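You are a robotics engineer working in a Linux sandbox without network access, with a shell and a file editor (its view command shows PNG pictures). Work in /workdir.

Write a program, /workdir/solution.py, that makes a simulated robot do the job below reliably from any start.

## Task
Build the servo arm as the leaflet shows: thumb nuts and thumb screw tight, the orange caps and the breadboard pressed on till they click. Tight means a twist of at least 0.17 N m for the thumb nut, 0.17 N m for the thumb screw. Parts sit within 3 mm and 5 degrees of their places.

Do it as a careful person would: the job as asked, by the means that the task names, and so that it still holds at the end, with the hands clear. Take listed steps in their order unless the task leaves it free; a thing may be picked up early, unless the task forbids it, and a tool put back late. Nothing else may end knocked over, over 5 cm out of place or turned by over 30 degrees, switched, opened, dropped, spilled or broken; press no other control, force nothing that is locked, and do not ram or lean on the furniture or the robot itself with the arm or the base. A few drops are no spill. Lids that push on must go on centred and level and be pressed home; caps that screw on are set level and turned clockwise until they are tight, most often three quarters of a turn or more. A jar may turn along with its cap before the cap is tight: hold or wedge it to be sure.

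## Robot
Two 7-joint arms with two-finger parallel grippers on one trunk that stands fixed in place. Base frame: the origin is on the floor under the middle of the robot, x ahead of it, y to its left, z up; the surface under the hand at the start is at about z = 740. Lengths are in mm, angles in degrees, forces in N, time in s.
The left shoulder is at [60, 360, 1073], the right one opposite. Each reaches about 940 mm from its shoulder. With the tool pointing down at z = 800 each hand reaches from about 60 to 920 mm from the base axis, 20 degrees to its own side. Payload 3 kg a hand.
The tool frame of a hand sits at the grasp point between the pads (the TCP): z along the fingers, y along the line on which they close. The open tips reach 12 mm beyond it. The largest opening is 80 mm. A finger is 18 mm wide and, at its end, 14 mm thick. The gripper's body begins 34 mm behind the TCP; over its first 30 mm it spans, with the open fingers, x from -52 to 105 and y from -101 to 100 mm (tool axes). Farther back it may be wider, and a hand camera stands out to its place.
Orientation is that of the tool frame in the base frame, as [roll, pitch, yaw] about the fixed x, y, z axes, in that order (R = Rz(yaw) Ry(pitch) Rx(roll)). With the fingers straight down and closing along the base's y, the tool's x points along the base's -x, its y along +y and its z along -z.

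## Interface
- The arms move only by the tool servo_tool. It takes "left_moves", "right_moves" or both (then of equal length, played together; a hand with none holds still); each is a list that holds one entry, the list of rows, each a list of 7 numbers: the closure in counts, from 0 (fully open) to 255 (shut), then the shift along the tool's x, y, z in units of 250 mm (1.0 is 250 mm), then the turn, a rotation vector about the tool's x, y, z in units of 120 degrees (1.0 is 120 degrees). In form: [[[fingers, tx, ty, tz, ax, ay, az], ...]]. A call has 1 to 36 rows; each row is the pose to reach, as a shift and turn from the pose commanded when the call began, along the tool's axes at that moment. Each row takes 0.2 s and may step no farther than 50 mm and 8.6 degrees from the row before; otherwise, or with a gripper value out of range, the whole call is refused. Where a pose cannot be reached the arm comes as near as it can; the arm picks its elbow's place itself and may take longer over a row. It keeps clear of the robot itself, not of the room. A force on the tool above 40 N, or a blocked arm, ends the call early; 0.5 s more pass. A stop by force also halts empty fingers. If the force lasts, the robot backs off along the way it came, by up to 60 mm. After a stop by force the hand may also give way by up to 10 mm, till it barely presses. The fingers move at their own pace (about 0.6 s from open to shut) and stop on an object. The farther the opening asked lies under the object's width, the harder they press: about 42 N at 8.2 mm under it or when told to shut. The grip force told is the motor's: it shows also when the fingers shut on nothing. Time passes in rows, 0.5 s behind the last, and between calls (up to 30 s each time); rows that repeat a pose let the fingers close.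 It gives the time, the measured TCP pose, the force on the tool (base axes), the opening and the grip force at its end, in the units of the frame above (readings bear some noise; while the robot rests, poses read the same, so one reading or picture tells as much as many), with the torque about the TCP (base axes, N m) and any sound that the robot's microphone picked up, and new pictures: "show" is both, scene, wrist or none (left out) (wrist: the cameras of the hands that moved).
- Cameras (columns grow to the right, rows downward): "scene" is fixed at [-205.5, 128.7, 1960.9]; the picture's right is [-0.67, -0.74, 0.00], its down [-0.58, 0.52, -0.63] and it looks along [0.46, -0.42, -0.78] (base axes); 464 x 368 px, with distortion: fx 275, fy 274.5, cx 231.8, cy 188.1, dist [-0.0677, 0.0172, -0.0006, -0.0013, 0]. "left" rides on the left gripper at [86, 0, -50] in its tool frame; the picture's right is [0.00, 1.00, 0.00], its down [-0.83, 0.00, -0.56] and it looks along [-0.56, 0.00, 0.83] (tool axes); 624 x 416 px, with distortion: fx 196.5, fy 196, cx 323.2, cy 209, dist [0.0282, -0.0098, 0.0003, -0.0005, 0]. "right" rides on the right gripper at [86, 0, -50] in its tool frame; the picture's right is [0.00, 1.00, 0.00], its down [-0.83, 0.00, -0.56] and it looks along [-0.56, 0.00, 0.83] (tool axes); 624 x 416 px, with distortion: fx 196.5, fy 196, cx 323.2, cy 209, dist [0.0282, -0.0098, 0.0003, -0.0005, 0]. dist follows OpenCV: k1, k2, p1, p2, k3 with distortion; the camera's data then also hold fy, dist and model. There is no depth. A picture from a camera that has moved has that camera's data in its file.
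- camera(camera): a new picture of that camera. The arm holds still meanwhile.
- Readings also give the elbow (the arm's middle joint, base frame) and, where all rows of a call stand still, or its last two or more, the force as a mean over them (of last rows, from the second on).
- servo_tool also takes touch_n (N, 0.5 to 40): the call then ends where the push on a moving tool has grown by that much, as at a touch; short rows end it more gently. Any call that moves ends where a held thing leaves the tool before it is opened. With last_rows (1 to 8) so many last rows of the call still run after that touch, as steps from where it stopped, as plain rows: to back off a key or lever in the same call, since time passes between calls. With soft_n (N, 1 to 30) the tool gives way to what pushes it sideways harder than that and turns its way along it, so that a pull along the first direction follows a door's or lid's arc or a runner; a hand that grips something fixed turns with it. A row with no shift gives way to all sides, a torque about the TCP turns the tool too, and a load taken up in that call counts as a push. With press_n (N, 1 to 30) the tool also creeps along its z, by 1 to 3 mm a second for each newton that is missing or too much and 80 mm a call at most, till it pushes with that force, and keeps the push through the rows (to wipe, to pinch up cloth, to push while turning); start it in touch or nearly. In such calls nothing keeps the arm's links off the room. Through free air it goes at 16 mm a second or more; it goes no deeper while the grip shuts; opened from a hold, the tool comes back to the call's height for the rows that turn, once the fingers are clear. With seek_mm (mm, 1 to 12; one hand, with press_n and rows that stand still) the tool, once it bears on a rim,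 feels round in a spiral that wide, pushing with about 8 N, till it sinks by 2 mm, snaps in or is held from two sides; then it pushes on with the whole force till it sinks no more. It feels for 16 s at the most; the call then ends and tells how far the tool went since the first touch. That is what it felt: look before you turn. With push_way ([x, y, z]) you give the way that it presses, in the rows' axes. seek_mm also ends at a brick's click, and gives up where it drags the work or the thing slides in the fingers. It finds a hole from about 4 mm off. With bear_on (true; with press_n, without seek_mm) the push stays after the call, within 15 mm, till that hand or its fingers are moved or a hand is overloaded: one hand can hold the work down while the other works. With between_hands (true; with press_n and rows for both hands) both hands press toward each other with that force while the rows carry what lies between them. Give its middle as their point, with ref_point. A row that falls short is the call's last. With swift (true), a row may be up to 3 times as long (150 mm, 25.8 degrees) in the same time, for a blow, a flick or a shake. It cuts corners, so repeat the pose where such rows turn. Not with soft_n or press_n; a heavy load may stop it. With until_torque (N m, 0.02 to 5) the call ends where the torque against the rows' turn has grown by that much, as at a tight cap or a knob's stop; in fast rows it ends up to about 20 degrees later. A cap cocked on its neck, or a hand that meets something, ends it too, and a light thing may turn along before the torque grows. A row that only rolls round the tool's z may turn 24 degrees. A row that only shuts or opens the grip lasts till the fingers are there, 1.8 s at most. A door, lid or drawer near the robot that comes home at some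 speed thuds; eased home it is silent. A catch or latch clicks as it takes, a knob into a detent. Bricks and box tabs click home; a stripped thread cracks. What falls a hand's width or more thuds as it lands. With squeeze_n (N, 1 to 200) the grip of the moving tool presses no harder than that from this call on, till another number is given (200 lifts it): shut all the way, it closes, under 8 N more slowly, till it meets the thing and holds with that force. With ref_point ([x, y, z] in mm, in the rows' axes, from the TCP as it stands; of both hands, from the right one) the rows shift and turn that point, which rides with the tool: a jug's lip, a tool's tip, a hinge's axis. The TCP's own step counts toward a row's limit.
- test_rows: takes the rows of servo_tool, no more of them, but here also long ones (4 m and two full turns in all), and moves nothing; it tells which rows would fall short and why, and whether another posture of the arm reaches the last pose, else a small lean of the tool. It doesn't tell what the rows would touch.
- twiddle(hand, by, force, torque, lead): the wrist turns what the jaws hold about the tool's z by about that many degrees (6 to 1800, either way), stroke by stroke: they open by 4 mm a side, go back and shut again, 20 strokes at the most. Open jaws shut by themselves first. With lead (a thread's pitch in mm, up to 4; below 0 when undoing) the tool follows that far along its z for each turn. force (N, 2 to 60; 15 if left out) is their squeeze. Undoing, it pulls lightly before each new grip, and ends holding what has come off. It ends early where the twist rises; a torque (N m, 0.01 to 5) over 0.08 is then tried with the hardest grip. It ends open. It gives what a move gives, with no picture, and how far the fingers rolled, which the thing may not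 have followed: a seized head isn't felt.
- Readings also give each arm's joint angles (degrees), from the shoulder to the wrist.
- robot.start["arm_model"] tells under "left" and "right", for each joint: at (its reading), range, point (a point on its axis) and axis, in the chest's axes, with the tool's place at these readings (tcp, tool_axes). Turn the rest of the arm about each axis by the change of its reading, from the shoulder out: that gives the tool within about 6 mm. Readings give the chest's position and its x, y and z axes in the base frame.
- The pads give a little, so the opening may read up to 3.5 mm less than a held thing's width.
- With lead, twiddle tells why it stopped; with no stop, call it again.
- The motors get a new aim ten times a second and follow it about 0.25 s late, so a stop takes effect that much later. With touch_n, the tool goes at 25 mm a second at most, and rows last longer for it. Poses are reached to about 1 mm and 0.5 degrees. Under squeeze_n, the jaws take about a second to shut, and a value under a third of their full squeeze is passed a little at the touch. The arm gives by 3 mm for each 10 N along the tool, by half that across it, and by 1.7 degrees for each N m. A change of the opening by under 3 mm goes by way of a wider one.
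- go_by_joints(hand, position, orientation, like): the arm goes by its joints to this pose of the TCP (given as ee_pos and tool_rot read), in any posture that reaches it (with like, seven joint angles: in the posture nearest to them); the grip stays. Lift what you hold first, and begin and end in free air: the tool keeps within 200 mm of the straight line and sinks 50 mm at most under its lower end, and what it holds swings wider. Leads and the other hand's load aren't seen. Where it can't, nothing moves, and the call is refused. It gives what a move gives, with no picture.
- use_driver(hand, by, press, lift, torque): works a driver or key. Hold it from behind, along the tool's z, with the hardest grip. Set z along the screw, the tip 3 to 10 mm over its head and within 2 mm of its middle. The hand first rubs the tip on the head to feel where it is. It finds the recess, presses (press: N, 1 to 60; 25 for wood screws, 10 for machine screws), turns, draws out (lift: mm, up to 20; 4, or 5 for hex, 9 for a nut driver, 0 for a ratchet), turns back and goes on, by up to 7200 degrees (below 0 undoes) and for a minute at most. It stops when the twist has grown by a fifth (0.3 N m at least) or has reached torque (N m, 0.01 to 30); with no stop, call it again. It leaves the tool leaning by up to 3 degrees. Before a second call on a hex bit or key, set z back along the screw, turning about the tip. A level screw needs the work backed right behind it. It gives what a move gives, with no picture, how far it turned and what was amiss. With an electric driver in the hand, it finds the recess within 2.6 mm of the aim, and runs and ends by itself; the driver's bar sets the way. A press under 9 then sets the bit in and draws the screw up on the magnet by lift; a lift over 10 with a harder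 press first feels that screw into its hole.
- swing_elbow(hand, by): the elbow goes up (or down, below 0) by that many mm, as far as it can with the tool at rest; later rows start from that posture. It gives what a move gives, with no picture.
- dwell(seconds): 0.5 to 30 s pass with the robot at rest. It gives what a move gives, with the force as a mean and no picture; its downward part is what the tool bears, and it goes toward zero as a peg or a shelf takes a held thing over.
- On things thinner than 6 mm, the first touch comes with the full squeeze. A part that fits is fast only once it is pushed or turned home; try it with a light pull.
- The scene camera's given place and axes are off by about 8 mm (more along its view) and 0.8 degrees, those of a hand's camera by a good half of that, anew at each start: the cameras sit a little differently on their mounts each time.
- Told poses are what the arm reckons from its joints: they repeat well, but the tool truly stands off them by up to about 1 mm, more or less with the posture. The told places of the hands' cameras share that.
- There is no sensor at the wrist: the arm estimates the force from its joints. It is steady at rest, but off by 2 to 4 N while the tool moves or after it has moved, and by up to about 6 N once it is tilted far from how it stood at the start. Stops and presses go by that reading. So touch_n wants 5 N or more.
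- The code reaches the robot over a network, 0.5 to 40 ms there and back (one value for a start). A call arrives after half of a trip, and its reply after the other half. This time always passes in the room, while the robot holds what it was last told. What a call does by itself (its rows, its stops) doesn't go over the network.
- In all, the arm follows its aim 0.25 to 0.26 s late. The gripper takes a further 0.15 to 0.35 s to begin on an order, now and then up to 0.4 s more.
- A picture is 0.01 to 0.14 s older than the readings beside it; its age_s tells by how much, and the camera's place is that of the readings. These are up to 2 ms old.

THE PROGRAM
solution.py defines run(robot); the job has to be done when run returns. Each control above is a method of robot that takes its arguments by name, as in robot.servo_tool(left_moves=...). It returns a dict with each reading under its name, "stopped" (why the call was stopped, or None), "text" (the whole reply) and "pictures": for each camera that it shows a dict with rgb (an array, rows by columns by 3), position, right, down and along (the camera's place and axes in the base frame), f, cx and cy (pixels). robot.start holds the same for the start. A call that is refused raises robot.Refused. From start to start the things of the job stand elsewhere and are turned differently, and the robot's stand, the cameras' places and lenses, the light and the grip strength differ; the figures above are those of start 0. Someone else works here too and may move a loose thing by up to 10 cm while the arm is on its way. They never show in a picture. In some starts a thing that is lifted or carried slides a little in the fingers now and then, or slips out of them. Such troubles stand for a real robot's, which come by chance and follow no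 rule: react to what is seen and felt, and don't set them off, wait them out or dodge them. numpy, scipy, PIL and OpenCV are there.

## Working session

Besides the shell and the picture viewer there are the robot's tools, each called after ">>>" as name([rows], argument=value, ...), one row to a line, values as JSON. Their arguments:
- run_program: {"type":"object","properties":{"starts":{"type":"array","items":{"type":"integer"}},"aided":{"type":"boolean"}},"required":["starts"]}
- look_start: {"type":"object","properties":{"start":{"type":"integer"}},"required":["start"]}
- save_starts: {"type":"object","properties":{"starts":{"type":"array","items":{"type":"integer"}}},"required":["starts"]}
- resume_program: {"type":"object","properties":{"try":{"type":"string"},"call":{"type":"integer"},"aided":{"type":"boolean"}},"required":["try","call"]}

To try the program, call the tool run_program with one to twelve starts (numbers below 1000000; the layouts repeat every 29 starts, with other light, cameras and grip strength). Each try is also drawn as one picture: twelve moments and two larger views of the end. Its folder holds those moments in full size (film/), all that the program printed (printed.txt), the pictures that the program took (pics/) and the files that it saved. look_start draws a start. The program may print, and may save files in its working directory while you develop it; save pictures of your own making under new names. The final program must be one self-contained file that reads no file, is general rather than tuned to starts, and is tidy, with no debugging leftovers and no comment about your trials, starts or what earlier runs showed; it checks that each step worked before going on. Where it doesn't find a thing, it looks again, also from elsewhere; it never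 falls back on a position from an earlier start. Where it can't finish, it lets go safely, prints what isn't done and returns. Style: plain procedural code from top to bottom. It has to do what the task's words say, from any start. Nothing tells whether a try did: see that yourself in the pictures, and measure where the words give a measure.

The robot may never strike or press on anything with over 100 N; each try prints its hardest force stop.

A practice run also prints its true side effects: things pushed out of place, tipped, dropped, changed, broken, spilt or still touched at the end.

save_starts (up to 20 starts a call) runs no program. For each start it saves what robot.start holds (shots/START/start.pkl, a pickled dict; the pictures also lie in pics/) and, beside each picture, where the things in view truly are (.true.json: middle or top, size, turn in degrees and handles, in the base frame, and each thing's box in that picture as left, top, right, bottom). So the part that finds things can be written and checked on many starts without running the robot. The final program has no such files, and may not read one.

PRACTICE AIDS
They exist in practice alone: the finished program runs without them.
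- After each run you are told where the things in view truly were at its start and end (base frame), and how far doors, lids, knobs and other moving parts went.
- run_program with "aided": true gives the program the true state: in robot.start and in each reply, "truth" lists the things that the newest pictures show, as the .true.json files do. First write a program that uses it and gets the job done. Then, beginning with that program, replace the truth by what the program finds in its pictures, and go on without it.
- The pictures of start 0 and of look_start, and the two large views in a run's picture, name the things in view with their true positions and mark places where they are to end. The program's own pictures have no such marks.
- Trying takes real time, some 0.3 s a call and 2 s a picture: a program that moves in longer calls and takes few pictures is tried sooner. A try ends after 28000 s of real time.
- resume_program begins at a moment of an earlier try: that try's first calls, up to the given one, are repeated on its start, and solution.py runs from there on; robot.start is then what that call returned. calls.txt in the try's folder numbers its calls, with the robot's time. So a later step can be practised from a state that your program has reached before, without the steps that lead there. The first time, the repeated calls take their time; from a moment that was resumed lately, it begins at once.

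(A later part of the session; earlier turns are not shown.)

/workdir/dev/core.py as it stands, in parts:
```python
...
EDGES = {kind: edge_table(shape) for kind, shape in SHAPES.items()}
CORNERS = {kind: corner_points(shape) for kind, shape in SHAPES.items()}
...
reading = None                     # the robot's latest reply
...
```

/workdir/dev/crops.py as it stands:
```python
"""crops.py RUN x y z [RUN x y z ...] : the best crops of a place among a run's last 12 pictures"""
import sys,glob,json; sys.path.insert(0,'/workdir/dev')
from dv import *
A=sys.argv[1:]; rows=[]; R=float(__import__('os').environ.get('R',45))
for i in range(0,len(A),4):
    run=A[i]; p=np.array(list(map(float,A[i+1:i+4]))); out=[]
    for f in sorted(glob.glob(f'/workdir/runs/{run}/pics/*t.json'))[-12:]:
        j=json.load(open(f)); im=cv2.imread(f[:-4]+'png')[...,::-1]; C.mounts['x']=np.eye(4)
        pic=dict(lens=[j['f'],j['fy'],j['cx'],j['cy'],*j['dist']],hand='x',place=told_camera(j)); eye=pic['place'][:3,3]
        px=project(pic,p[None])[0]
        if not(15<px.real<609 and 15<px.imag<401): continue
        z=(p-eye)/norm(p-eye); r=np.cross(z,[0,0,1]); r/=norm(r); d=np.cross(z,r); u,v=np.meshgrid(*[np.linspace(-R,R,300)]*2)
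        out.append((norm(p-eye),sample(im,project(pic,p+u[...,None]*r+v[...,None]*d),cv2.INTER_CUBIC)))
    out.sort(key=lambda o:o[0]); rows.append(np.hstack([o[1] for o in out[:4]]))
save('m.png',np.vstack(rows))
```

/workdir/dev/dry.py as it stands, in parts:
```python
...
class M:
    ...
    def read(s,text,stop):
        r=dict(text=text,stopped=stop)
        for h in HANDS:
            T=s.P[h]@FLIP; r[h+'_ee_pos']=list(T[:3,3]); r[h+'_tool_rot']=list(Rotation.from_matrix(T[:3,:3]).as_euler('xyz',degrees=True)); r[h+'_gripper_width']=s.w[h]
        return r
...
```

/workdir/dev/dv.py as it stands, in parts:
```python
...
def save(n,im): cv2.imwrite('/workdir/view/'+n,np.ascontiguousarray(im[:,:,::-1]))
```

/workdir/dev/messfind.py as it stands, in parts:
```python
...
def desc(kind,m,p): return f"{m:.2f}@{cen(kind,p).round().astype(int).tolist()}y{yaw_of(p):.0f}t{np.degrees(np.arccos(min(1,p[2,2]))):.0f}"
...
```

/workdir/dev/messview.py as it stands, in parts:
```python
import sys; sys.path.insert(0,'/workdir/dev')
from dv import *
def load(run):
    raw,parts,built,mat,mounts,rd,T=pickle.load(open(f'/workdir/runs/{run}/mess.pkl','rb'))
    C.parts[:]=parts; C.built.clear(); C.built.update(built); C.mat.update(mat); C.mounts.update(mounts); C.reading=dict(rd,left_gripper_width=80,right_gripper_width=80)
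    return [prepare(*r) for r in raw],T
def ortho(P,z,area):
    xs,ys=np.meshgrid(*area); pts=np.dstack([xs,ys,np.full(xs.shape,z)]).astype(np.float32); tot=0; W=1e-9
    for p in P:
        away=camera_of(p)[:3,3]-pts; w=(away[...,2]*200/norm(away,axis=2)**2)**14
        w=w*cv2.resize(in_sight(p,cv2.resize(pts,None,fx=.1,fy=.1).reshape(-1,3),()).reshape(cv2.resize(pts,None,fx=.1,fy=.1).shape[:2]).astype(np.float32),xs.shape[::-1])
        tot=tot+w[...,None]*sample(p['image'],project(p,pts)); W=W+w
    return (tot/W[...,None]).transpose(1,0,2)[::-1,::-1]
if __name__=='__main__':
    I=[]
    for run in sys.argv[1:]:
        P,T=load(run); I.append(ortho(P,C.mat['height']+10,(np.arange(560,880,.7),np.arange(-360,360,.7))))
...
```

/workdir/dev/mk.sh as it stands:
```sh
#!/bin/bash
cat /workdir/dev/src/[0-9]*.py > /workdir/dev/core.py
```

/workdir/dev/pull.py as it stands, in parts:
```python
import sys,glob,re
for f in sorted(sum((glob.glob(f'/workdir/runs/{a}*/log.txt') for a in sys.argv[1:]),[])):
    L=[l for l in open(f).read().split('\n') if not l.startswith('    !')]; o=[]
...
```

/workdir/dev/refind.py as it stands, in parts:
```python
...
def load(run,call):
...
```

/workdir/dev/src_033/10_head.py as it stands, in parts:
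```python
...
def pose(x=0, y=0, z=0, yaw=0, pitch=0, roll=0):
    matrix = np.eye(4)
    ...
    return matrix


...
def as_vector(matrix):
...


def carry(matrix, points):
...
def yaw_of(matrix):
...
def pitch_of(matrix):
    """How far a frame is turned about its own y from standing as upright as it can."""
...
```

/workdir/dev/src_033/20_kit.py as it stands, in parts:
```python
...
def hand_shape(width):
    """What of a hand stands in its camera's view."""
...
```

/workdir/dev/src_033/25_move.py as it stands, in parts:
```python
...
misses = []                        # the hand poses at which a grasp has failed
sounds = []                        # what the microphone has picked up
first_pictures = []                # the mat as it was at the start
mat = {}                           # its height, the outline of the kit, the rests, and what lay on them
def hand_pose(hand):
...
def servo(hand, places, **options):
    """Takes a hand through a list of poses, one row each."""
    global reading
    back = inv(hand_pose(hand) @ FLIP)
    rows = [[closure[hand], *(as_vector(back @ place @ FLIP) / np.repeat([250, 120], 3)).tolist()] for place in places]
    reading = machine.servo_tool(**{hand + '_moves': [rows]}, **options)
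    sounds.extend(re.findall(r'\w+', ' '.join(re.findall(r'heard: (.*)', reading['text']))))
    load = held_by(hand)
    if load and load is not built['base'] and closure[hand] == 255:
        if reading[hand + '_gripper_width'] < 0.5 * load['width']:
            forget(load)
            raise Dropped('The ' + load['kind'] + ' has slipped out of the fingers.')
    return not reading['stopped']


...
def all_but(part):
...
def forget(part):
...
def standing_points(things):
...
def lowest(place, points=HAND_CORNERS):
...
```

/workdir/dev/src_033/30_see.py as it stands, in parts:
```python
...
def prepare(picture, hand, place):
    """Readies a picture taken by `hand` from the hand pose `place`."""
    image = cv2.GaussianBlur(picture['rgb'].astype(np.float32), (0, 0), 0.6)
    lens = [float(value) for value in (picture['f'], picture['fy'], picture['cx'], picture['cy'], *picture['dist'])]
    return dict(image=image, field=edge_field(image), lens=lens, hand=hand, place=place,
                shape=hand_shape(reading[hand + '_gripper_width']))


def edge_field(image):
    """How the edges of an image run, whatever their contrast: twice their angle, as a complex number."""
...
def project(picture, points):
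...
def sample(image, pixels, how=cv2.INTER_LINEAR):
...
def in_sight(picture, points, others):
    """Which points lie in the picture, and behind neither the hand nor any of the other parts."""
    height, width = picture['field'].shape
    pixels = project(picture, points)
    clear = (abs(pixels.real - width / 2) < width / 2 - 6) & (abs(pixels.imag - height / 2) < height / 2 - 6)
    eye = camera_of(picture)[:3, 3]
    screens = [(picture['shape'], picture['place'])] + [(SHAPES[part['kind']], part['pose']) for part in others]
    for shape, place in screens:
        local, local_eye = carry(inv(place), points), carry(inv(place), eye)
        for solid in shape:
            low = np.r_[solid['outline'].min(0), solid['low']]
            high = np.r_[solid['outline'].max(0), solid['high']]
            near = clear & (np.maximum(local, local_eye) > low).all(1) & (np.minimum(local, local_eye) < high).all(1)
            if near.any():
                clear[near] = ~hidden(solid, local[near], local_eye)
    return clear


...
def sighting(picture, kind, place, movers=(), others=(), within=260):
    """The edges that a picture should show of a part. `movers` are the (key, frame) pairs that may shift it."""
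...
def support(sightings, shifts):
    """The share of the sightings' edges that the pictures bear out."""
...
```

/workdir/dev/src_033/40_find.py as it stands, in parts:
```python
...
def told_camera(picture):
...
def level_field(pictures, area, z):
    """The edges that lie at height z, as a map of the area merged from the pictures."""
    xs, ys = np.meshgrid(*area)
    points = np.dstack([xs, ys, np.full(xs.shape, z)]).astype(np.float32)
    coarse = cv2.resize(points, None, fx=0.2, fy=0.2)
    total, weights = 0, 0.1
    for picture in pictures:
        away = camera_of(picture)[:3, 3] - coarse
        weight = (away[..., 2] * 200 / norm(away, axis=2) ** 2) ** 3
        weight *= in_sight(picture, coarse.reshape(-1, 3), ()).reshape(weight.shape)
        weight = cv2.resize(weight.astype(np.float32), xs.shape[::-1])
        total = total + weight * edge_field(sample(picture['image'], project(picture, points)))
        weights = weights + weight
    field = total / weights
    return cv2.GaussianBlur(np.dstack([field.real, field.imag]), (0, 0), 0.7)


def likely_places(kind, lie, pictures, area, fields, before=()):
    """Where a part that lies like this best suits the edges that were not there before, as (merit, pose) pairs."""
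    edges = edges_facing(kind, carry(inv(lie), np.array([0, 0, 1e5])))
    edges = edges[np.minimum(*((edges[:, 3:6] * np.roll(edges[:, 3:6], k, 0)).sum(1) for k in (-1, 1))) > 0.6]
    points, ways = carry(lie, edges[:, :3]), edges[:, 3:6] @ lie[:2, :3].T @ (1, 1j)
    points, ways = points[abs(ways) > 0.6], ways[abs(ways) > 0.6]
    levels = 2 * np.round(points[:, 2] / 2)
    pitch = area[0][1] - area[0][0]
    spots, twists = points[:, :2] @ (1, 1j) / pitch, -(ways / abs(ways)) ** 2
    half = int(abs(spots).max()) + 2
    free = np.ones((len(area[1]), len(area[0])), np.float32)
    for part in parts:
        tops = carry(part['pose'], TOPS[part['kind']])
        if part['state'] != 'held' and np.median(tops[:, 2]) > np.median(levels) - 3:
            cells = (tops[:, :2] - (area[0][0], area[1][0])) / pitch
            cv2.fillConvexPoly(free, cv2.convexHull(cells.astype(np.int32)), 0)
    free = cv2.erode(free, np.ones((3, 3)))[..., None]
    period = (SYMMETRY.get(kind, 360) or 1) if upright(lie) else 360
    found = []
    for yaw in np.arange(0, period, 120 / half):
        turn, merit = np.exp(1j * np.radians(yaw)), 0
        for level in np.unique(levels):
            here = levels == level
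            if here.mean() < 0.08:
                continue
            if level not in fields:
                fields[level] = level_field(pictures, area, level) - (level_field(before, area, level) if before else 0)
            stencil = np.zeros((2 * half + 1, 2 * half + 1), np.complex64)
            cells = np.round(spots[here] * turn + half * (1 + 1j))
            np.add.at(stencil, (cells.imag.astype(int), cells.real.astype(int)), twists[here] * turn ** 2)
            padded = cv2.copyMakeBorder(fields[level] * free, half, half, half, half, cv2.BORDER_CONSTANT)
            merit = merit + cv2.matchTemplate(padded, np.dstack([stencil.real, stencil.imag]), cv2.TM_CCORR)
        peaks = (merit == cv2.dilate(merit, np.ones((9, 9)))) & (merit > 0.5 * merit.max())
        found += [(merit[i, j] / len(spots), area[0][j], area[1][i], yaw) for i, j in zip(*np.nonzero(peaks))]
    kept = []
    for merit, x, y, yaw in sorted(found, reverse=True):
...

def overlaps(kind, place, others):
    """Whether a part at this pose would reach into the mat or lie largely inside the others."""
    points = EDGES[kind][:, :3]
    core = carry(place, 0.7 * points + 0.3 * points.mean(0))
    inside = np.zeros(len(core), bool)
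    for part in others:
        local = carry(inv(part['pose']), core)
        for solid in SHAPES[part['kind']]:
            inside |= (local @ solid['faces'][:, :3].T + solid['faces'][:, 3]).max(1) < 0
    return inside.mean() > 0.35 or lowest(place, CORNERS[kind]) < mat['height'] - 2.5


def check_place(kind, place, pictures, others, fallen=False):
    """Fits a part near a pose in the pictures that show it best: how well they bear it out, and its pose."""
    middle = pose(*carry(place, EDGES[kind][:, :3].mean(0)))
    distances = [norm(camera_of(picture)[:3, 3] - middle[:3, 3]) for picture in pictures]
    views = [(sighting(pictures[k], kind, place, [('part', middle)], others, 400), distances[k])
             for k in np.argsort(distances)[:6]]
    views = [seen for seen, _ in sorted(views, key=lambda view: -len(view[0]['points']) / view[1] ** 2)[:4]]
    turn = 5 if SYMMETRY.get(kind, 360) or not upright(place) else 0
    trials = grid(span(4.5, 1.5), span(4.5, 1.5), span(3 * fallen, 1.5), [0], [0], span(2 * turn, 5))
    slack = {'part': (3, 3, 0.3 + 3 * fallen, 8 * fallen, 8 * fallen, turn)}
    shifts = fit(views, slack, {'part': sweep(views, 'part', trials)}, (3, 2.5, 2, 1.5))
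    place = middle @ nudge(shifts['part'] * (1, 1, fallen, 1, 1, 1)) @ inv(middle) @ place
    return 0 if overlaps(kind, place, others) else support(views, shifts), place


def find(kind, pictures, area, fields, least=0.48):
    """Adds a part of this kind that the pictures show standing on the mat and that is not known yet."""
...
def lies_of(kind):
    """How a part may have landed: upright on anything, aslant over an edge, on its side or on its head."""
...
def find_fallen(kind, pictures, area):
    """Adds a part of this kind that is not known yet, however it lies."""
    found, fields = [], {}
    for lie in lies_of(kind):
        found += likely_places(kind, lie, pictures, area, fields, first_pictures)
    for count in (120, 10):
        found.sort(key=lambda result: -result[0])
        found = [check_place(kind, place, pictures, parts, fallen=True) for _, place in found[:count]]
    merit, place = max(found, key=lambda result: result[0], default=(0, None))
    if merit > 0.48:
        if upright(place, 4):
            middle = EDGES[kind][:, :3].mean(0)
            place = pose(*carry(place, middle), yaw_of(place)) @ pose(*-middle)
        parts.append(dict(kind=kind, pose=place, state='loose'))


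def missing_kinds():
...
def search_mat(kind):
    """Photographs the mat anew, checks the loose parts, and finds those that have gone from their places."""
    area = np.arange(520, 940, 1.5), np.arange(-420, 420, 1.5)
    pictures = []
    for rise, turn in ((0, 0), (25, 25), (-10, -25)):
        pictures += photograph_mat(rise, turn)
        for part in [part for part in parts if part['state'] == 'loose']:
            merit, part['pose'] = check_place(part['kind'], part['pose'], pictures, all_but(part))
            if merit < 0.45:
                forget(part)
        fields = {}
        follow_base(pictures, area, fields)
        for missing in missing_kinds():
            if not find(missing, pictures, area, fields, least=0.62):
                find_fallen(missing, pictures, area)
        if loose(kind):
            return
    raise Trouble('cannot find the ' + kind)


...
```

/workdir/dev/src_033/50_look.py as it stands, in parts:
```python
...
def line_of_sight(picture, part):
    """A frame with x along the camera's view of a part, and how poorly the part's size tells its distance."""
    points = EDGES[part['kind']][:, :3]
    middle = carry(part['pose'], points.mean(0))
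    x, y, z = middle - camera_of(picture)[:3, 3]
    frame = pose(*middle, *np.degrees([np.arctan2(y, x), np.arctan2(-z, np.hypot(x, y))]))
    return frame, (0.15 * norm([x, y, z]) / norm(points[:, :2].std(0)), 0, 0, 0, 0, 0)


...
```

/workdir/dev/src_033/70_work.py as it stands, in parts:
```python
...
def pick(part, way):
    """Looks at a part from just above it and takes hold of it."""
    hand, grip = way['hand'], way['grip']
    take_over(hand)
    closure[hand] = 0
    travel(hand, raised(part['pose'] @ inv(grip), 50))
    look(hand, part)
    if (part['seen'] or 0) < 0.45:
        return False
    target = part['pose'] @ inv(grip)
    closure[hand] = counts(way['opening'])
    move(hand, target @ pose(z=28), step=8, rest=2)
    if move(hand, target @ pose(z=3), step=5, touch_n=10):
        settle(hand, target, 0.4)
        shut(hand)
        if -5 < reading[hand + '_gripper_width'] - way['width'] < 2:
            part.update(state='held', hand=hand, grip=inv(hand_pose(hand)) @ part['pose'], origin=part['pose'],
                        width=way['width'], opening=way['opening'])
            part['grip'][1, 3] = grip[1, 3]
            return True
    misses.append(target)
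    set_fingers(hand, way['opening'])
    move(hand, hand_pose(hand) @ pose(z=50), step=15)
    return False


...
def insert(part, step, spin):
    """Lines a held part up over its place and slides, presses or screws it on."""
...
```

View /workdir/view/m.png

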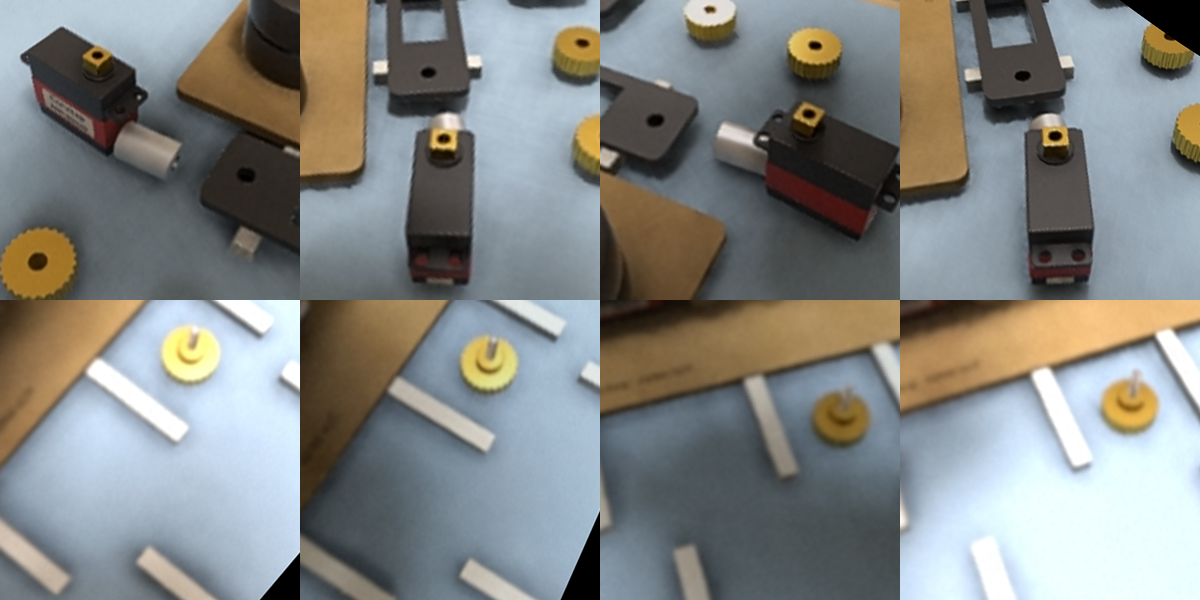

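```bash
cd /workdir; cat dev/messfind.py | head -40; cat > /tmp/t1.py <<'EOT'
import sys; sys.path.insert(0,'/workdir/dev')
from refind import *
P=load('033_start1',102)
for yaw in (-90,90):
  for dx in (0,):
    pl=pose(685,136,757,yaw+2)@pose(pitch=90)@pose(z=-12)
    m,p=check_place('sleeve',pl,P,C.parts,True); print(desc('sleeve',m,p))
area = np.arange(520, 940, 1.5), np.arange(-420, 420, 1.5)
found=[];fields={}
t=time.time()
for lie in C.lies_of('sleeve'):
    f=C.likely_places('sleeve',lie,P,area,fields,C.first_pictures); found+=f
    print(np.round(lie[2,3]),round(pitch_of(lie)),[(round(m,2),*np.round(carry(p,np.array([0,0,12]))[:2]).astype(int).tolist()) for m,p in f[:4]])
print(time.time()-t)
EOT
python3 /tmp/t1.py; R=70 python3 dev/crops.py 033_start1 530 -70 760
```

```text
import sys,time; sys.path.insert(0,'/workdir/dev')
from messview import *
def cen(kind,place):
    P=np.vstack([np.c_[q['outline'],np.full(len(q['outline']),z)] for q in SHAPES[kind] for z in (q['low'],q['high'])]); return carry(place,(P.min(0)+P.max(0))/2)
def desc(kind,m,p): return f"{m:.2f}@{cen(kind,p).round().astype(int).tolist()}y{yaw_of(p):.0f}t{np.degrees(np.arccos(min(1,p[2,2]))):.0f}"
if __name__=='__main__':
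    import glob,json,os
    run=sys.argv[1]; P,T=load(run); P=P[:int(sys.argv[2])]
    raw=pickle.load(open(f'/workdir/runs/{run}/mess.pkl','rb'))[0]; told={h:inv(pl)@told_camera(p) for p,h,pl in raw}
    for f in sorted(glob.glob(f'/workdir/runs/{run}/pics/*t.json'))[2:14]:
        h=f[:-5].split('_')[-1]; j=json.load(open(f)); j['rgb']=cv2.imread(f[:-4]+'png')[...,::-1]; C.first_pictures.append(prepare(j,h,told_camera(j)@inv(told[h])))
    fell=[p for p in C.parts if p.get('fell')]
    for p in fell: forget(p)
    area=(np.arange(520,940,1.5),np.arange(-420,420,1.5)); fields={}
    for p in sorted(fell,key=lambda p:list(SHAPES).index(p['kind'])):
        if sys.argv[3:] and not any(a in p['kind'] for a in sys.argv[3:]): continue
        t=time.time(); n=len(C.parts); k=p['kind']; find(k,P,area,fields,.62) or find_fallen(k,P,area)
        q=C.parts[-1] if len(C.parts)>n else None; o='NONE'
        if q:
            c=cen(k,q['pose']); U=[t_ for t_ in T if k.split()[-1] in t_['name'] and 'centre' in t_]; u=min(U,key=lambda t_:norm(c-t_['centre'])) if U else {}
            o=desc(k,check_place(k,q['pose'],P,all_but(q),True)[0],q['pose'])+f" truth {u.get('centre')} t{u.get('tilt')}"
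        print(k,p['pose'][:2,3].round(),o,f'{time.time()-t:.0f}s',flush=True)
0.56@[685, 136, 757]y66t91
0.52@[685, 136, 757]y38t90
749.0 0 [(np.float32(0.29), 624, 200), (np.float32(0.28), 770, -130), (np.float32(0.25), 730, 146), (np.float32(0.24), 810, 144)]
753.0 0 [(np.float32(0.3), 769, -134), (np.float32(0.27), 622, 201), (np.float32(0.26), 808, 146), (np.float32(0.26), 732, 147)]
757.0 0 [(np.float32(0.27), 620, 202), (np.float32(0.26), 806, 147), (np.float32(0.25), 769, -135), (np.float32(0.23), 730, 147)]
761.0 0 [(np.float32(0.29), 620, 204), (np.float32(0.25), 806, 148), (np.float32(0.25), 769, -136), (np.float32(0.24), 790, -52)]
765.0 0 [(np.float32(0.29), 620, 206), (np.float32(0.27), 805, 150), (np.float32(0.26), 769, -138), (np.float32(0.25), 787, -52)]
769.0 0 [(np.float32(0.3), 804, 152), (np.float32(0.27), 619, 207), (np.float32(0.27), 769, -140), (np.float32(0.23), 744, 138)]
773.0 0 [(np.float32(0.31), 802, 152), (np.float32(0.29), 769, -141), (np.float32(0.24), 835, 222), (np.float32(0.24), 619, 207)]
777.0 0 [(np.float32(0.32), 800, 153), (np.float32(0.3), 768, -142), (np.float32(0.29), 772, 105), (np.float32(0.24), 822, 148)]
781.0 0 [(np.float32(0.43), 770, 105), (np.float32(0.35), 799, 154), (np.float32(0.33), 768, -144), (np.float32(0.26), 820, 150)]
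785.0 0 [(np.float32(0.36), 798, 156), (np.float32(0.35), 768, -146), (np.float32(0.27), 817, 152), (np.float32(0.26), 746, -176)]
789.0 0 [(np.float32(0.39), 796, 158), (np.float32(0.32), 768, -147), (np.float32(0.28), 816, 153), (np.float32(0.27), 748, -177)]
793.0 0 [(np.float32(0.4), 794, 159), (np.float32(0.31), 748, -177), (np.float32(0.31), 768, -150), (np.float32(0.28), 814, 154)]
797.0 0 [(np.float32(0.41), 792, 159), (np.float32(0.32), 768, -152), (np.float32(0.32), 748, -177), (np.float32(0.31), 644, 102)]
801.0 0 [(np.float32(0.4), 790, 160), (np.float32(0.34), 768, -153), (np.float32(0.32), 750, -178), (np.float32(0.31), 706, 93)]
805.0 0 [(np.float32(0.41), 788, 162), (np.float32(0.37), 704, 90), (np.float32(0.34), 766, -154), (np.float32(0.33), 748, -177)]
752.0 20 [(np.float32(0.27), 770, -135), (np.float32(0.26), 813, 142), (np.float32(0.25), 770, -129), (np.float32(0.25), 624, 203)]
759.0 20 [(np.float32(0.28), 768, -132), (np.float32(0.25), 812, 143), (np.float32(0.24), 805, 142), (np.float32(0.23), 804, -193)]
754.0 40 [(np.float32(0.32), 813, 138), (np.float32(0.27), 812, 134), (np.float32(0.26), 736, 140), (np.float32(0.25), 812, 139)]
761.0 40 [(np.float32(0.26), 811, 139), (np.float32(0.24), 802, 143), (np.float32(0.23), 810, 135), (np.float32(0.22), 806, 139)]
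756.0 65 [(np.float32(0.42), 808, 139), (np.float32(0.38), 808, 138), (np.float32(0.31), 733, 129), (np.float32(0.28), 732, -155)]
763.0 65 [(np.float32(0.53), 807, 142), (np.float32(0.42), 805, 143), (np.float32(0.38), 809, 145), (np.float32(0.32), 782, -199)]
757.0 90 [(np.float32(0.35), 785, -201), (np.float32(0.31), 814, 141), (np.float32(0.31), 802, -199), (np.float32(0.29), 842, 132)]
764.0 90 [(np.float32(0.37), 783, -201), (np.float32(0.36), 806, 141), (np.float32(0.34), 806, 141), (np.float32(0.33), 798, -200)]
773.0 180 [(np.float32(0.34), 624, 200), (np.float32(0.34), 624, 200), (np.float32(0.34), 810, 142), (np.float32(0.34), 810, 142)]
780.0 180 [(np.float32(0.36), 808, 146), (np.float32(0.35), 808, 146), (np.float32(0.35), 808, 146), (np.float32(0.34), 808, 146)]
35.055365324020386
```

View /workdir/view/m.png

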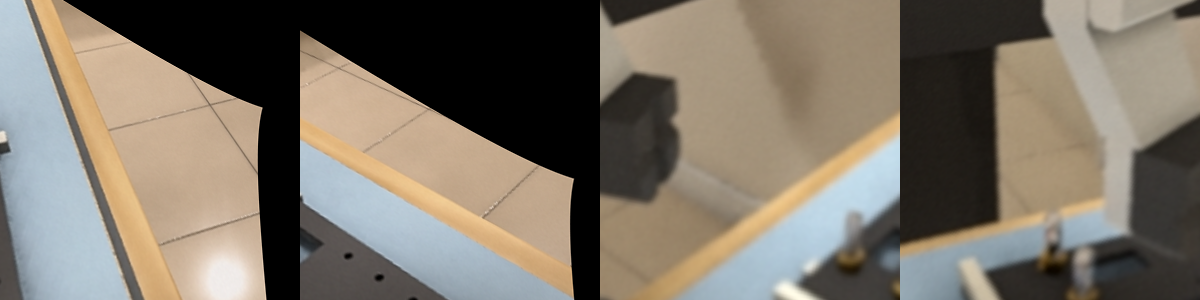

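```bash
cd /workdir/runs; for d in 033_start*; do grep -H "DROPPED\|FOUND" $d/log.txt | sed 's/\/log.txt//; s/033_start//' | cut -c1-170 | sed 's/rows.*//'; done; ls ../dev/ckpt | grep -c 033
```

```text
1:  DROPPED sleeve 102 hand at [696.2 114.9 854.6] 
1:  FOUND [] missing ['sleeve']
1:  FOUND [('sleeve', '[530.5 -67.5 793.9]', 0, ['T-sleev[-154.5 -203.5 48.9]0 tilt90'])] missing []
1:  FOUND [('sleeve', '[798.0 136.2 753.7]', 18, ['T-sleev[37.6 95.3 -10.8]0'])] missing []
1:  FOUND [('sleeve', '[529.1 -71.9 786.8]', 0, ['T-sleev[-155.9 -207.9 41.9]0 tilt90'])] missing []
1:  FOUND [('sleeve', '[530.5 -69.3 787.4]', 0, ['T-sleev[-154.5 -205.3 42.5]0 tilt90'])] missing []
1:  FOUND [] missing ['sleeve']
103:  DROPPED glide post 137 hand at [765.1 267.7 864.2] 
103:  FOUND [('glide post', '[769.1 269.9 748.7]', 0, ['T-glide[0.1 0.9 0.2]0'])] missing []
106:  DROPPED counterweight 76 hand at [769.7 105.3 859.1] 
106:  FOUND [('counterweight', '[740.9 35.2 756.5]', 0, ['T-count[0.9 0.2 -1.0]0 tilt180'])] missing []
106:  DROPPED cover 593 hand at [693.8 -302.4 883.2] 
106:  FOUND [('cover', '[695.5 -303.4 756.5]', 90, ['T-cover[-0.5 0.6 -0.5]0'])] missing []
109:  DROPPED clamp 240 hand at [725.0 -42.2 846.8] 
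109:  FOUND [('clamp', '[690.3 -79.5 757.4]', 93, ['T-clamp[0.3 0.5 0.4]-0'])] missing []
109:  DROPPED cap 660 hand at [687.2 -243.2 890.1] 
109:  FOUND [('cap', '[687.2 -242.5 749.7]', 0, [])] missing []
2:  DROPPED glide post 136 hand at [711.0 231.7 865.7] 
2:  FOUND [('glide post', '[710.8 230.7 749.6]', 0, ['T-glide[0.8 1.7 1.1]0'])] missing []
2:  DROPPED mount 216 hand at [739.2 24.1 846.9] 
2:  FOUND [('mount', '[732.9 31.1 757.6]', 89, ['T-mount[0.9 1.1 0.1]0'])] missing []
2:  DROPPED thumb nut 336 hand at [697.6 65.0 849.8] 
2:  FOUND [('thumb nut', '[698.1 65.0 749.7]', 0, ['T-thumb[1.1 1.0 0.7]0'])] missing []
2:  DROPPED thumb screw 583 hand at [693.9 -126.7 890.9] 
2:  FOUND [('thumb screw', '[678.5 -22.4 752.9]', -89, [])] missing []
2:  FOUND [('thumb screw', '[684.7 -80.5 779.3]', 85, [])] missing []
3:  DROPPED mount 192 hand at [717.9 38.3 844.9] 
3:  FOUND [('mount', '[717.4 54.2 756.1]', 90, ['T-mount[0.4 0.2 -1.4]-0 tilt2'])] missing []
3:  DROPPED clamp 280 hand at [717.9 -44.2 847.3] 
3:  FOUND [('clamp', '[719.2 -42.2 756.5]', -91, ['T-clamp[0.9 -0.1 -1.6]0 tilt3'])] missing []
3:  DROPPED claw servo 591 hand at [702.8 -130.9 884.4] 
3:  FOUND [('claw servo', '[702.9 -138.2 748.3]', -92, ['T-claw [-0.1 -0.2 -0.5]-1'])] missing []
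3:  DROPPED cover 741 hand at [733.0 -208.7 884.3] 
3:  FOUND [('cover', '[734.0 -206.8 748.7]', 83, ['T-cover[-0.0 -0.8 -0.3]0'])] missing []
4:  DROPPED counterweight 58 hand at [763.9 154.1 857.7] 
4:  FOUND [('counterweight', '[763.7 154.3 755.6]', 119, ['T-count[-0.2 0.8 0.8]0 tilt14'])] missing []
4:  FOUND [('thumb nut', '[585.8 200.2 748.8]', 0, ['T-thumb[-181.2 158.2 -45.2]0'])] missing []
4:  DROPPED boom 512 hand at [662.4 -32.8 854.2] 
4:  FOUND [('boom', '[663.9 -47.5 756.7]', -90, ['T-boom[-0.1 0.5 -0.1]0'])] missing []
4:  DROPPED left claw finger 703 hand at [811.9 -217.4 892.1] 
4:  FOUND [('left claw finger', '[808.5 -222.3 749.8]', -91, ['T-left [-0.7 0.7 0.8]-1'])] missing []
4:  DROPPED breadboard 863 hand at [695.5 183.4 876.7] 
4:  FOUND [('breadboard', '[695.2 184.1 749.3]', -86, [])] missing []
5:  DROPPED sleeve 121 hand at [743.7 45.0 854.4] 
5:  FOUND [('sleeve', '[745.8 42.6 758.1]', 0, ['T-sleev[-0.2 0.6 0.1]0'])] missing []
5:  DROPPED thumb nut 368 hand at [723.0 16.5 849.1] 
5:  FOUND [('thumb nut', '[722.8 16.2 757.5]', 10, ['T-thumb[-45.2 -24.8 -36.5]0'])] missing []
5:  DROPPED horn 473 hand at [664.8 -129.7 851.0] 
5:  FOUND [('horn', '[664.1 -129.5 749.3]', 12, ['T-horn[0.1 -0.5 -0.2]-2 tilt2'])] missing []
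5:  DROPPED cap 743 hand at [670.8 -249.2 889.4] 
5:  FOUND [('cap', '[671.7 -249.0 749.4]', 0, [])] missing []
179
```

```bash
cd /workdir; python3 - <<'EOT'
import re
p='dev/src/40_find.py'; s=open(p).read()
s=s.replace("""        total = total + weight * edge_field(sample(picture['image'], project(picture, points)))
""","""        pixels = project(picture, points)
        total = total + weight * edge_field(sample(picture['image'], pixels)) * sample(picture['open'], pixels)
""")
s=s.replace("""def likely_places(kind, lie, pictures, area, fields, before=()):
    \"\"\"Where a part that lies like this best suits the edges that were not there before, as (merit, pose) pairs.\"\"\"
""","""def new_edges(pictures, before, area, z):
    \"\"\"The map of the edges at height z, without those that the earlier pictures show too.\"\"\"
    field = level_field(pictures, area, z)
    if before:
        old = level_field(before, area, z)
        field -= old * np.clip((field * old).sum(2) / ((old * old).sum(2) + 1e-6), 0, 1.5)[..., None]
    return field


def without_known_edges(picture):
    \"\"\"The picture with the edges of the known parts struck out.\"\"\"
    mask = np.ones_like(picture['open'])
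    for part in parts:
        pixels = project(picture, sighting(picture, part['kind'], part['pose'], (), all_but(part), 400)['points'])
        mask[pixels.imag.round().astype(int), pixels.real.round().astype(int)] = 0
    return dict(picture, open=cv2.erode(mask, np.ones((4, 4))))


def likely_places(kind, lie, pictures, area, fields, before=()):
    \"\"\"Where a part that lies like this best suits the edges that were not there before, as (merit, pose) pairs.\"\"\"
""")
s=s.replace("""                fields[level] = level_field(pictures, area, level) - (level_field(before, area, level) if before else 0)
""","""                fields[level] = new_edges(pictures, before, area, level)
""")
open(p,'w').write(s)
p='dev/src/30_see.py'; s=open(p).read()
s=s.replace("""                shape=hand_shape(reading[hand + '_gripper_width']))""","""                shape=hand_shape(reading[hand + '_gripper_width']), open=np.ones_like(image[..., 0]))""")
open(p,'w').write(s)
EOT
bash dev/mk.sh
cat > /tmp/t1.py <<'EOT'
import sys; sys.path.insert(0,'/workdir/dev')
from refind import *
P=load('033_start1',102)
t=time.time(); P=[without_known_edges(p) for p in P]; print(time.time()-t)
area = np.arange(520, 940, 1.5), np.arange(-420, 420, 1.5)
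found=[];fields={}
for lie in list(C.lies_of('sleeve'))[::1]:
    if 760<lie[2,3] and abs(pitch_of(lie))<1 and round(lie[2,3])%16!=1: continue
    f=C.likely_places('sleeve',lie,P,area,fields,C.first_pictures); found+=f
    print(np.round(lie[2,3]),round(pitch_of(lie)),[(round(float(m),2),*np.round(carry(p,np.array([0,0,12]))[:2]).astype(int).tolist()) for m,p in f[:6]])
print(time.time()-t)
ims=[]
for z in (756,764):
    f=fields[z]; a=norm(f,axis=2); ims.append(np.clip(a*400,0,255).T[::-1,::-1])
save('m.png',np.dstack([np.vstack(ims)]*3))
EOT
python3 /tmp/t1.py
```

```text
0.8242893218994141
749.0 0 [(0.2, 770, -130), (0.1, 547, -297), (0.1, 690, 136)]
753.0 0 [(0.22, 769, -132)]
757.0 0 [(0.17, 769, -135), (0.1, 685, 142), (0.1, 840, 156), (0.09, 538, 190), (0.09, 682, 111), (0.09, 730, 148)]
769.0 0 [(0.18, 768, -141), (0.11, 716, -170), (0.11, 832, 160), (0.11, 784, 230), (0.1, 800, 136), (0.1, 805, 152)]
785.0 0 [(0.24, 768, -146), (0.14, 799, 156), (0.13, 799, 144), (0.12, 742, 159)]
801.0 0 [(0.24, 766, -152), (0.16, 640, 99), (0.15, 793, 162), (0.14, 810, 156), (0.14, 643, 218), (0.13, 730, -94)]
752.0 20 [(0.2, 770, -129), (0.18, 771, -134), (0.18, 769, -128), (0.17, 770, -135), (0.17, 774, -131), (0.16, 768, -134)]
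759.0 20 [(0.21, 768, -132), (0.16, 770, -131), (0.15, 772, -137), (0.14, 769, -138), (0.13, 701, -11), (0.13, 765, -132)]
754.0 40 [(0.14, 685, 131), (0.13, 769, -132), (0.13, 775, -125), (0.12, 774, -127), (0.12, 763, -133), (0.11, 773, -137)]
761.0 40 [(0.14, 763, -129), (0.13, 773, -128), (0.13, 761, -132), (0.13, 768, -131), (0.12, 765, -138), (0.12, 844, 153)]
756.0 65 [(0.16, 814, 125), (0.15, 786, -176), (0.14, 771, -128), (0.14, 769, -129), (0.14, 801, 143), (0.14, 804, 143)]
763.0 65 [(0.2, 800, 143), (0.19, 792, -177), (0.18, 826, 155), (0.18, 808, -160), (0.17, 809, 126), (0.16, 813, 145)]
757.0 90 [(0.16, 788, -176), (0.16, 686, 134), (0.15, 794, -174), (0.14, 686, 130), (0.13, 827, 152), (0.13, 703, -159)]
764.0 90 [(0.18, 787, -176), (0.15, 785, -202), (0.15, 828, 154), (0.15, 824, 155), (0.15, 805, 137), (0.14, 539, 286)]
773.0 180 [(0.22, 769, -132), (0.22, 769, -132), (0.22, 769, -132), (0.21, 769, -132), (0.14, 686, 135), (0.13, 544, -255)]
780.0 180 [(0.24, 768, -136), (0.24, 768, -136), (0.24, 768, -136), (0.24, 769, -136), (0.24, 769, -136), (0.14, 840, 156)]
34.0148401260376[ WARN:0@35.542] global loadsave.cpp:1063 imwrite_ Unsupported depth image for selected encoder is fallbacked to CV_8U.
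```

View /workdir/view/m.png

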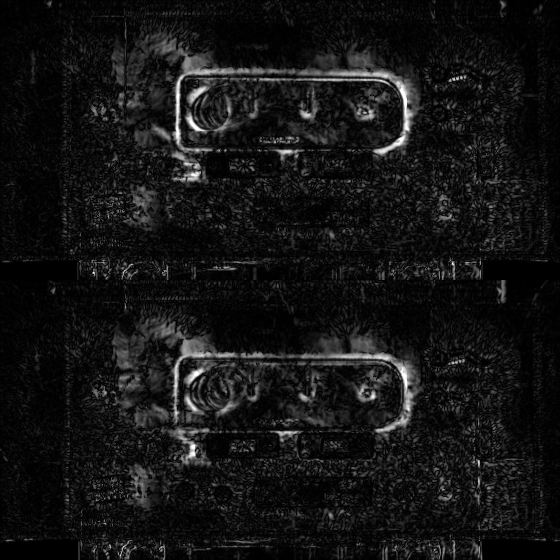

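```bash
cd /workdir; python3 - <<'EOT'
def sub(p,*pairs):
    p='dev/src/'+p; s=open(p).read()
    for a,b in pairs:
        assert s.count(a)==1,(p,a,s.count(a))
        s=s.replace(a,b)
    open(p,'w').write(s)
sub('25_move.py',("""sounds = []  ""","""drops = {}                         # where a part of each kind last left the fingers
phantoms = []                      # the parts that a close look did not bear out
sounds = []  """),
("""            forget(load)
""","""            forget(load)
            drops[load['kind']] = hand_pose(hand)[:2, 3]
"""))
sub('40_find.py',("""    free = cv2.erode(free, np.ones((3, 3)))[..., None]
""","""    free = cv2.erode(free, np.ones((3, 3)))[..., None]
    if before and kind in drops:
        away = norm(np.dstack(np.meshgrid(*area)) - drops[kind], axis=2, keepdims=True)
        free *= 1 + 1 / (1 + (away / 100) ** 2)
"""),
('''def overlaps(kind, place, others):
    """Whether a part at this pose would reach into the mat or lie largely inside the others."""
''','''def can_lie(kind, place, others):
    """Whether a part at this pose rests on something, and reaches neither into the mat nor far into the others."""
'''),
("""    return inside.mean() > 0.35 or lowest(place, CORNERS[kind]) < mat['height'] - 2.5
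""","""    gap = lowest(place, CORNERS[kind]) - mat['height']
    if gap > 9:
        gap = KDTree(standing_points(others)).query(carry(place, np.vstack([CORNERS[kind], points])))[0].min()
    return inside.mean() < 0.35 and -2.5 < gap < 9


def middle_of(kind, place):
    return carry(place, EDGES[kind][:, :3].mean(0))
"""),
("""    middle = pose(*carry(place, EDGES[kind][:, :3].mean(0)))
""","""    middle = pose(*middle_of(kind, place))
"""),
("""    return 0 if overlaps(kind, place, others) else support(views, shifts), place
""","""    doubt = sum(part['kind'] == kind and norm(middle_of(kind, part['pose']) - middle_of(kind, place)) < 8
                and part['pose'][:3, 2] @ place[:3, 2] > 0.9 for part in phantoms)
    return can_lie(kind, place, others) * support(views, shifts) - 0.12 * doubt, place
"""),
("""    found, fields = [], {}
    for lie in lies_of(kind):
        found += likely_places(kind, lie, pictures, area, fields, first_pictures)
""","""    found, fields, struck = [], {}, [without_known_edges(picture) for picture in pictures]
    for lie in lies_of(kind):
        found += likely_places(kind, lie, struck, area, fields, first_pictures)
"""),
("""            middle = EDGES[kind][:, :3].mean(0)
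            place = pose(*carry(place, middle), yaw_of(place)) @ pose(*-middle)
""","""            place = pose(*middle_of(kind, place), yaw_of(place)) @ pose(*-middle_of(kind, pose()))
"""))
sub('70_work.py',("""    if (part['seen'] or 0) < 0.45:
        return False
    target""","""    if (part['seen'] or 0) < 0.45:
        phantoms.append(dict(part))
        return False
    target"""))
sub('50_look.py',("""    points = EDGES[part['kind']][:, :3]
    middle = carry(part['pose'], points.mean(0))
""","""    middle = middle_of(part['kind'], part['pose'])
"""),("norm(points[:, :2].std(0))","norm(EDGES[part['kind']][:, :2].std(0))"))
EOT
bash dev/mk.sh
cat > dev/refall.py <<'EOT'
"""refall.py PART OF RUNPREFIX... : repeat all first searches after drops"""
import sys,re; sys.path.insert(0,'/workdir/dev')
from refind import *
cases=[]
for pre in sys.argv[3:]:
  for d in sorted(glob.glob(f'/workdir/runs/{pre}*')):
    run=os.path.basename(d); L=open(d+'/log.txt').read()
    for m in re.finditer(r'DROPPED ([a-z ]+) (\d+) hand at \[([-\d. ]+)\].*?FOUND (.*?) missing',L,re.S): cases.append((run,m[1],int(m[2]),np.array(m[3].split(),float),m[4]))
for run,kind,call,at,was in cases[int(sys.argv[1])::int(sys.argv[2])]:
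    P=load(run,call); it=iter([P]); C.photograph_mat=lambda *a:next(it); C.drops.clear(); C.drops[kind]=at[:2]
    keep=list(C.parts); old=[id(p) for p in C.parts]; t=time.time()
    if os.environ.get('FALLEN'): C.find=lambda *a,**k:False
    try: C.search_mat(kind)
    except StopIteration: pass
    print(run[4:],call,[p['kind'][:9]+' '+desc(p['kind'],check_place(p['kind'],p['pose'],P,all_but(p),True)[0],p['pose']) for p in C.parts if id(p) not in old],missing_kinds(),'was',re.findall(r"'\[(.*?)\]'",was),f'{time.time()-t:.0f}s',flush=True)
EOT
export OMP_NUM_THREADS=1 OPENBLAS_NUM_THREADS=1; (FALLEN=1 timeout 560 python3 dev/refall.py 0 2 033 > /tmp/r0.txt 2>&1 &) ; FALLEN=1 timeout 560 python3 dev/refall.py 1 2 033 > /tmp/r1.txt 2>&1; sleep 5; cat /tmp/r0.txt /tmp/r1.txt
```

```text
start1 102 [] ['pan servo', 'sleeve'] was [] 132s
start106 76 ['counterwe 0.63@[740, 34, 769]y0t0'] [] was ['740.9 35.2 756.5'] 47s
start109 240 ['clamp 0.86@[690, -79, 760]y93t0'] [] was ['690.3 -79.5 757.4'] 74s
start2 136 ['glide pos 0.53@[711, 231, 776]y1t0'] ['breadboard'] was ['710.8 230.7 749.6'] 144s
start2 336 ['thumb nut 0.77@[698, 66, 756]y50t0'] ['breadboard'] was ['698.1 65.0 749.7'] 145s
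start103 137 ['glide pos 0.59@[771, 270, 776]y-0t0'] ['boom', 'mount', 'pan servo', 'thumb nut'] was ['769.1 269.9 748.7'] 411s
start106 593 [] ['cover'] was ['695.5 -303.4 756.5'] 59s
start109 660 ['cap 0.87@[687, -242, 756]y-0t0'] [] was ['687.2 -242.5 749.7'] 33s
```

```bash
cd /workdir; cat > /tmp/t2.py <<'EOT'
import sys; sys.path.insert(0,'/workdir/dev')
from refind import *
for run,call in (('033_start103',137),('033_start1',102),('033_start2',136),('033_start106',593)):
    P=load(run,call); o=[]
    for p in C.parts:
        m,pl=check_place(p['kind'],p['pose'],P,all_but(p)); o.append(f"{p['kind'][:7]} {m:.2f}/{lowest(pl,CORNERS[p['kind']])-C.mat['height']:.1f}")
    print(run,round(C.mat['height'],1),o)
EOT
python3 /tmp/t2.py
```

```text
033_start103 748.7 ['base 0.51/-0.4', 'boom 0.42/8.0', 'clamp 0.62/8.0', 'mount 0.45/8.0', 'counter 0.50/9.6', 'counter 0.62/29.6', 'breadbo 0.53/0.0', 'pan ser 0.38/0.0', 'right c 0.62/0.0', 'left cl 0.54/0.0', 'cover 0.73/8.0', 'horn 0.70/0.0', 'claw se 0.54/0.0', 'thumb s 0.66/2.0', 'thumb n 0.44/0.0', 'thumb n 0.51/0.0', 'cap 0.67/0.6', 'cap 0.88/0.6', 'sleeve 0.53/8.8', 'sleeve 0.44/8.8']
033_start1 749.3 ['base 0.68/0.1', 'boom 0.67/8.0', 'clamp 0.70/8.0', 'mount 0.70/8.0', 'counter 0.60/30.1', 'counter 0.62/10.1', 'breadbo 0.66/0.0', 'pan ser 0.42/0.0', 'right c 0.57/0.0', 'left cl 0.53/0.0', 'cover 0.75/8.0', 'horn 0.64/0.0', 'claw se 0.49/0.0', 'thumb s 0.62/2.0', 'thumb n 0.66/0.0', 'thumb n 0.76/0.0', 'glide p 0.64/0.0', 'cap 0.84/0.6', 'cap 0.65/0.6', 'sleeve 0.72/0.2']
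033_start2 749.6 ['base 0.81/-0.0', 'boom 0.69/8.0', 'clamp 0.75/8.0', 'mount 0.75/8.0', 'counter 0.48/30.1', 'counter 0.42/9.9', 'breadbo 0.38/0.0', 'pan ser 0.48/0.0', 'right c 0.52/0.0', 'left cl 0.52/0.0', 'cover 0.71/8.0', 'horn 0.64/0.0', 'claw se 0.46/0.0', 'thumb s 0.66/2.0', 'thumb n 0.60/0.0', 'thumb n 0.81/0.0', 'cap 0.83/0.6', 'cap 0.60/0.6', 'sleeve 0.75/9.2', 'sleeve 0.55/9.2']
033_start106 748.5 ['base 0.77/0.1', 'boom 0.73/62.0', 'clamp 0.76/37.9', 'mount 0.46/33.0', 'counter 0.63/10.0', 'breadbo 0.67/-0.0', 'pan ser 0.00/11.9', 'right c 0.51/74.0', 'left cl 0.51/74.0', 'horn 0.00/50.2', 'claw se 0.49/50.6', 'thumb s 0.62/50.9', 'thumb n 0.55/46.0', 'thumb n 0.67/45.8', 'glide p 0.67/9.1', 'cap 0.76/0.6', 'cap 0.82/0.6', 'sleeve 0.60/9.2', 'sleeve 0.44/9.2', 'counter 0.58/29.9']
```

```bash
cd /workdir; f=$(ls runs/033_start103/pics/*left.json | sed -n 20p); cat $f; echo; python3 - <<'EOT'
import pickle,glob,numpy as np,sys
sys.path.insert(0,'/workdir/dev')
from dv import *
for f in sorted(glob.glob('/workdir/runs/033_start103/ov/*.pkl'))[:40:8]:
    _,pic,_,h,_,place=pickle.load(open(f,'rb')); print(f[-9:],h,np.round(as_vector(inv(place)@told_camera(pic)),2),pic['right'])
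EOT
```

```text
{"position": [607.3, 301.5, 856.2], "right": [0.4994, 0.8663, -0.0005], "down": [0.6218, -0.358, 0.6966], "along": [0.6034, -0.3482, -0.7174], "f": 196.5, "cx": 323.2, "cy": 209.0, "fy": 196.0, "dist": [0.0282, -0.0098, 0.0003, -0.0005, 0], "model": "radial", "age_s": 0.11}
v/107.pkl left [-87.06   1.38  48.91 107.69 107.7   33.12] [ 0.97  0.25 -0.01]
v/182.pkl left [-86.79   1.71  49.04 107.72 107.75  33.02] [ 0.87  0.5  -0.  ]
v/235.pkl left [-87.67   1.3   49.14 107.74 107.73  33.18] [ 1.   -0.01 -0.01]
ov/30.pkl right [-86.    -0.95  50.14 107.86 107.85  33.11] [-0.87  0.5   0.  ]
v/367.pkl right [-86.91  -0.05  50.2  107.86 107.71  33.2 ] [-0.5  -0.87  0.01]
```

```bash
cd /workdir; sed -i 's/            if merit < 0.45:/            if merit < 0.35:/' dev/src/40_find.py; bash dev/mk.sh; python3 - <<'EOT'
p='/workdir/dev/refall.py'; s=open(p).read()
s=s.replace("""    if os.environ.get('FALLEN'): C.find=lambda *a,**k:False
    try: C.search_mat(kind)
    except StopIteration: pass
""","""    area=np.arange(520,940,1.5),np.arange(-420,420,1.5); C.find(kind,P,area,{},.62) or C.find_fallen(kind,P,area)
""")
open(p,'w').write(s)
EOT
export OMP_NUM_THREADS=1 OPENBLAS_NUM_THREADS=1; (timeout 570 python3 dev/refall.py 0 2 033 > /tmp/r0.txt 2>&1 &) ; timeout 570 python3 dev/refall.py 1 2 033 > /tmp/r1.txt 2>&1; sleep 5; cat /tmp/r0.txt /tmp/r1.txt
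```

```text
start1 102 ['sleeve 0.57@[685, 137, 757]y76t92'] [] was [] 44s
start106 76 ['counterwe 0.63@[740, 34, 769]y0t0'] [] was ['740.9 35.2 756.5'] 55s
start109 240 ['clamp 0.86@[690, -79, 761]y93t0'] [] was ['690.3 -79.5 757.4'] 1s
start2 136 ['glide pos 0.53@[711, 231, 776]y1t0'] [] was ['710.8 230.7 749.6'] 54s
start2 336 ['thumb nut 0.78@[697, 66, 757]y0t0'] [] was ['698.1 65.0 749.7'] 0s
start3 192 ['mount 0.77@[718, 54, 759]y90t0'] [] was ['717.4 54.2 756.1'] 1s
start3 591 ['claw serv 0.52@[703, -138, 763]y-92t0'] [] was ['702.9 -138.2 748.3'] 92s
start4 58 ['counterwe 0.69@[763, 157, 766]y67t14'] [] was ['763.7 154.3 755.6'] 51s
start4 703 ['left claw 0.65@[808, -221, 757]y-91t0'] [] was ['808.5 -222.3 749.8'] 2s
start5 121 ['sleeve 0.66@[747, 42, 771]y0t0'] [] was ['745.8 42.6 758.1'] 43s
start5 473 ['horn 0.74@[665, -130, 758]y15t0'] [] was ['664.1 -129.5 749.3'] 1s
start103 137 ['glide pos 0.65@[771, 270, 775]y0t0'] [] was ['769.1 269.9 748.7'] 1s
start106 593 ['cover 0.68@[696, -304, 758]y89t0'] [] was ['695.5 -303.4 756.5'] 1s
start109 660 ['cap 0.90@[687, -242, 757]y0t0'] [] was ['687.2 -242.5 749.7'] 0s
start2 216 ['mount 0.69@[732, 31, 760]y89t0'] [] was ['732.9 31.1 757.6'] 1s
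start2 583 ['thumb scr 0.73@[684, -81, 764]y-35t179'] [] was ['678.5 -22.4 752.9'] 68s
start3 280 ['clamp 0.72@[719, -42, 760]y89t0'] [] was ['719.2 -42.2 756.5'] 1s
start3 741 ['cover 0.75@[734, -207, 751]y83t0'] [] was ['734.0 -206.8 748.7'] 2s
start4 512 ['boom 0.65@[664, -47, 772]y-90t0'] [] was ['663.9 -47.5 756.7'] 196s
start4 863 ['breadboar 0.65@[695, 185, 763]y-86t0'] [] was ['695.2 184.1 749.3'] 128s
start5 368 ['thumb nut 0.89@[724, 16, 765]y-0t0'] [] was ['722.8 16.2 757.5'] 41s
start5 743 ['cap 0.82@[673, -249, 756]y-0t0'] [] was ['671.7 -249.0 749.4'] 0s
```

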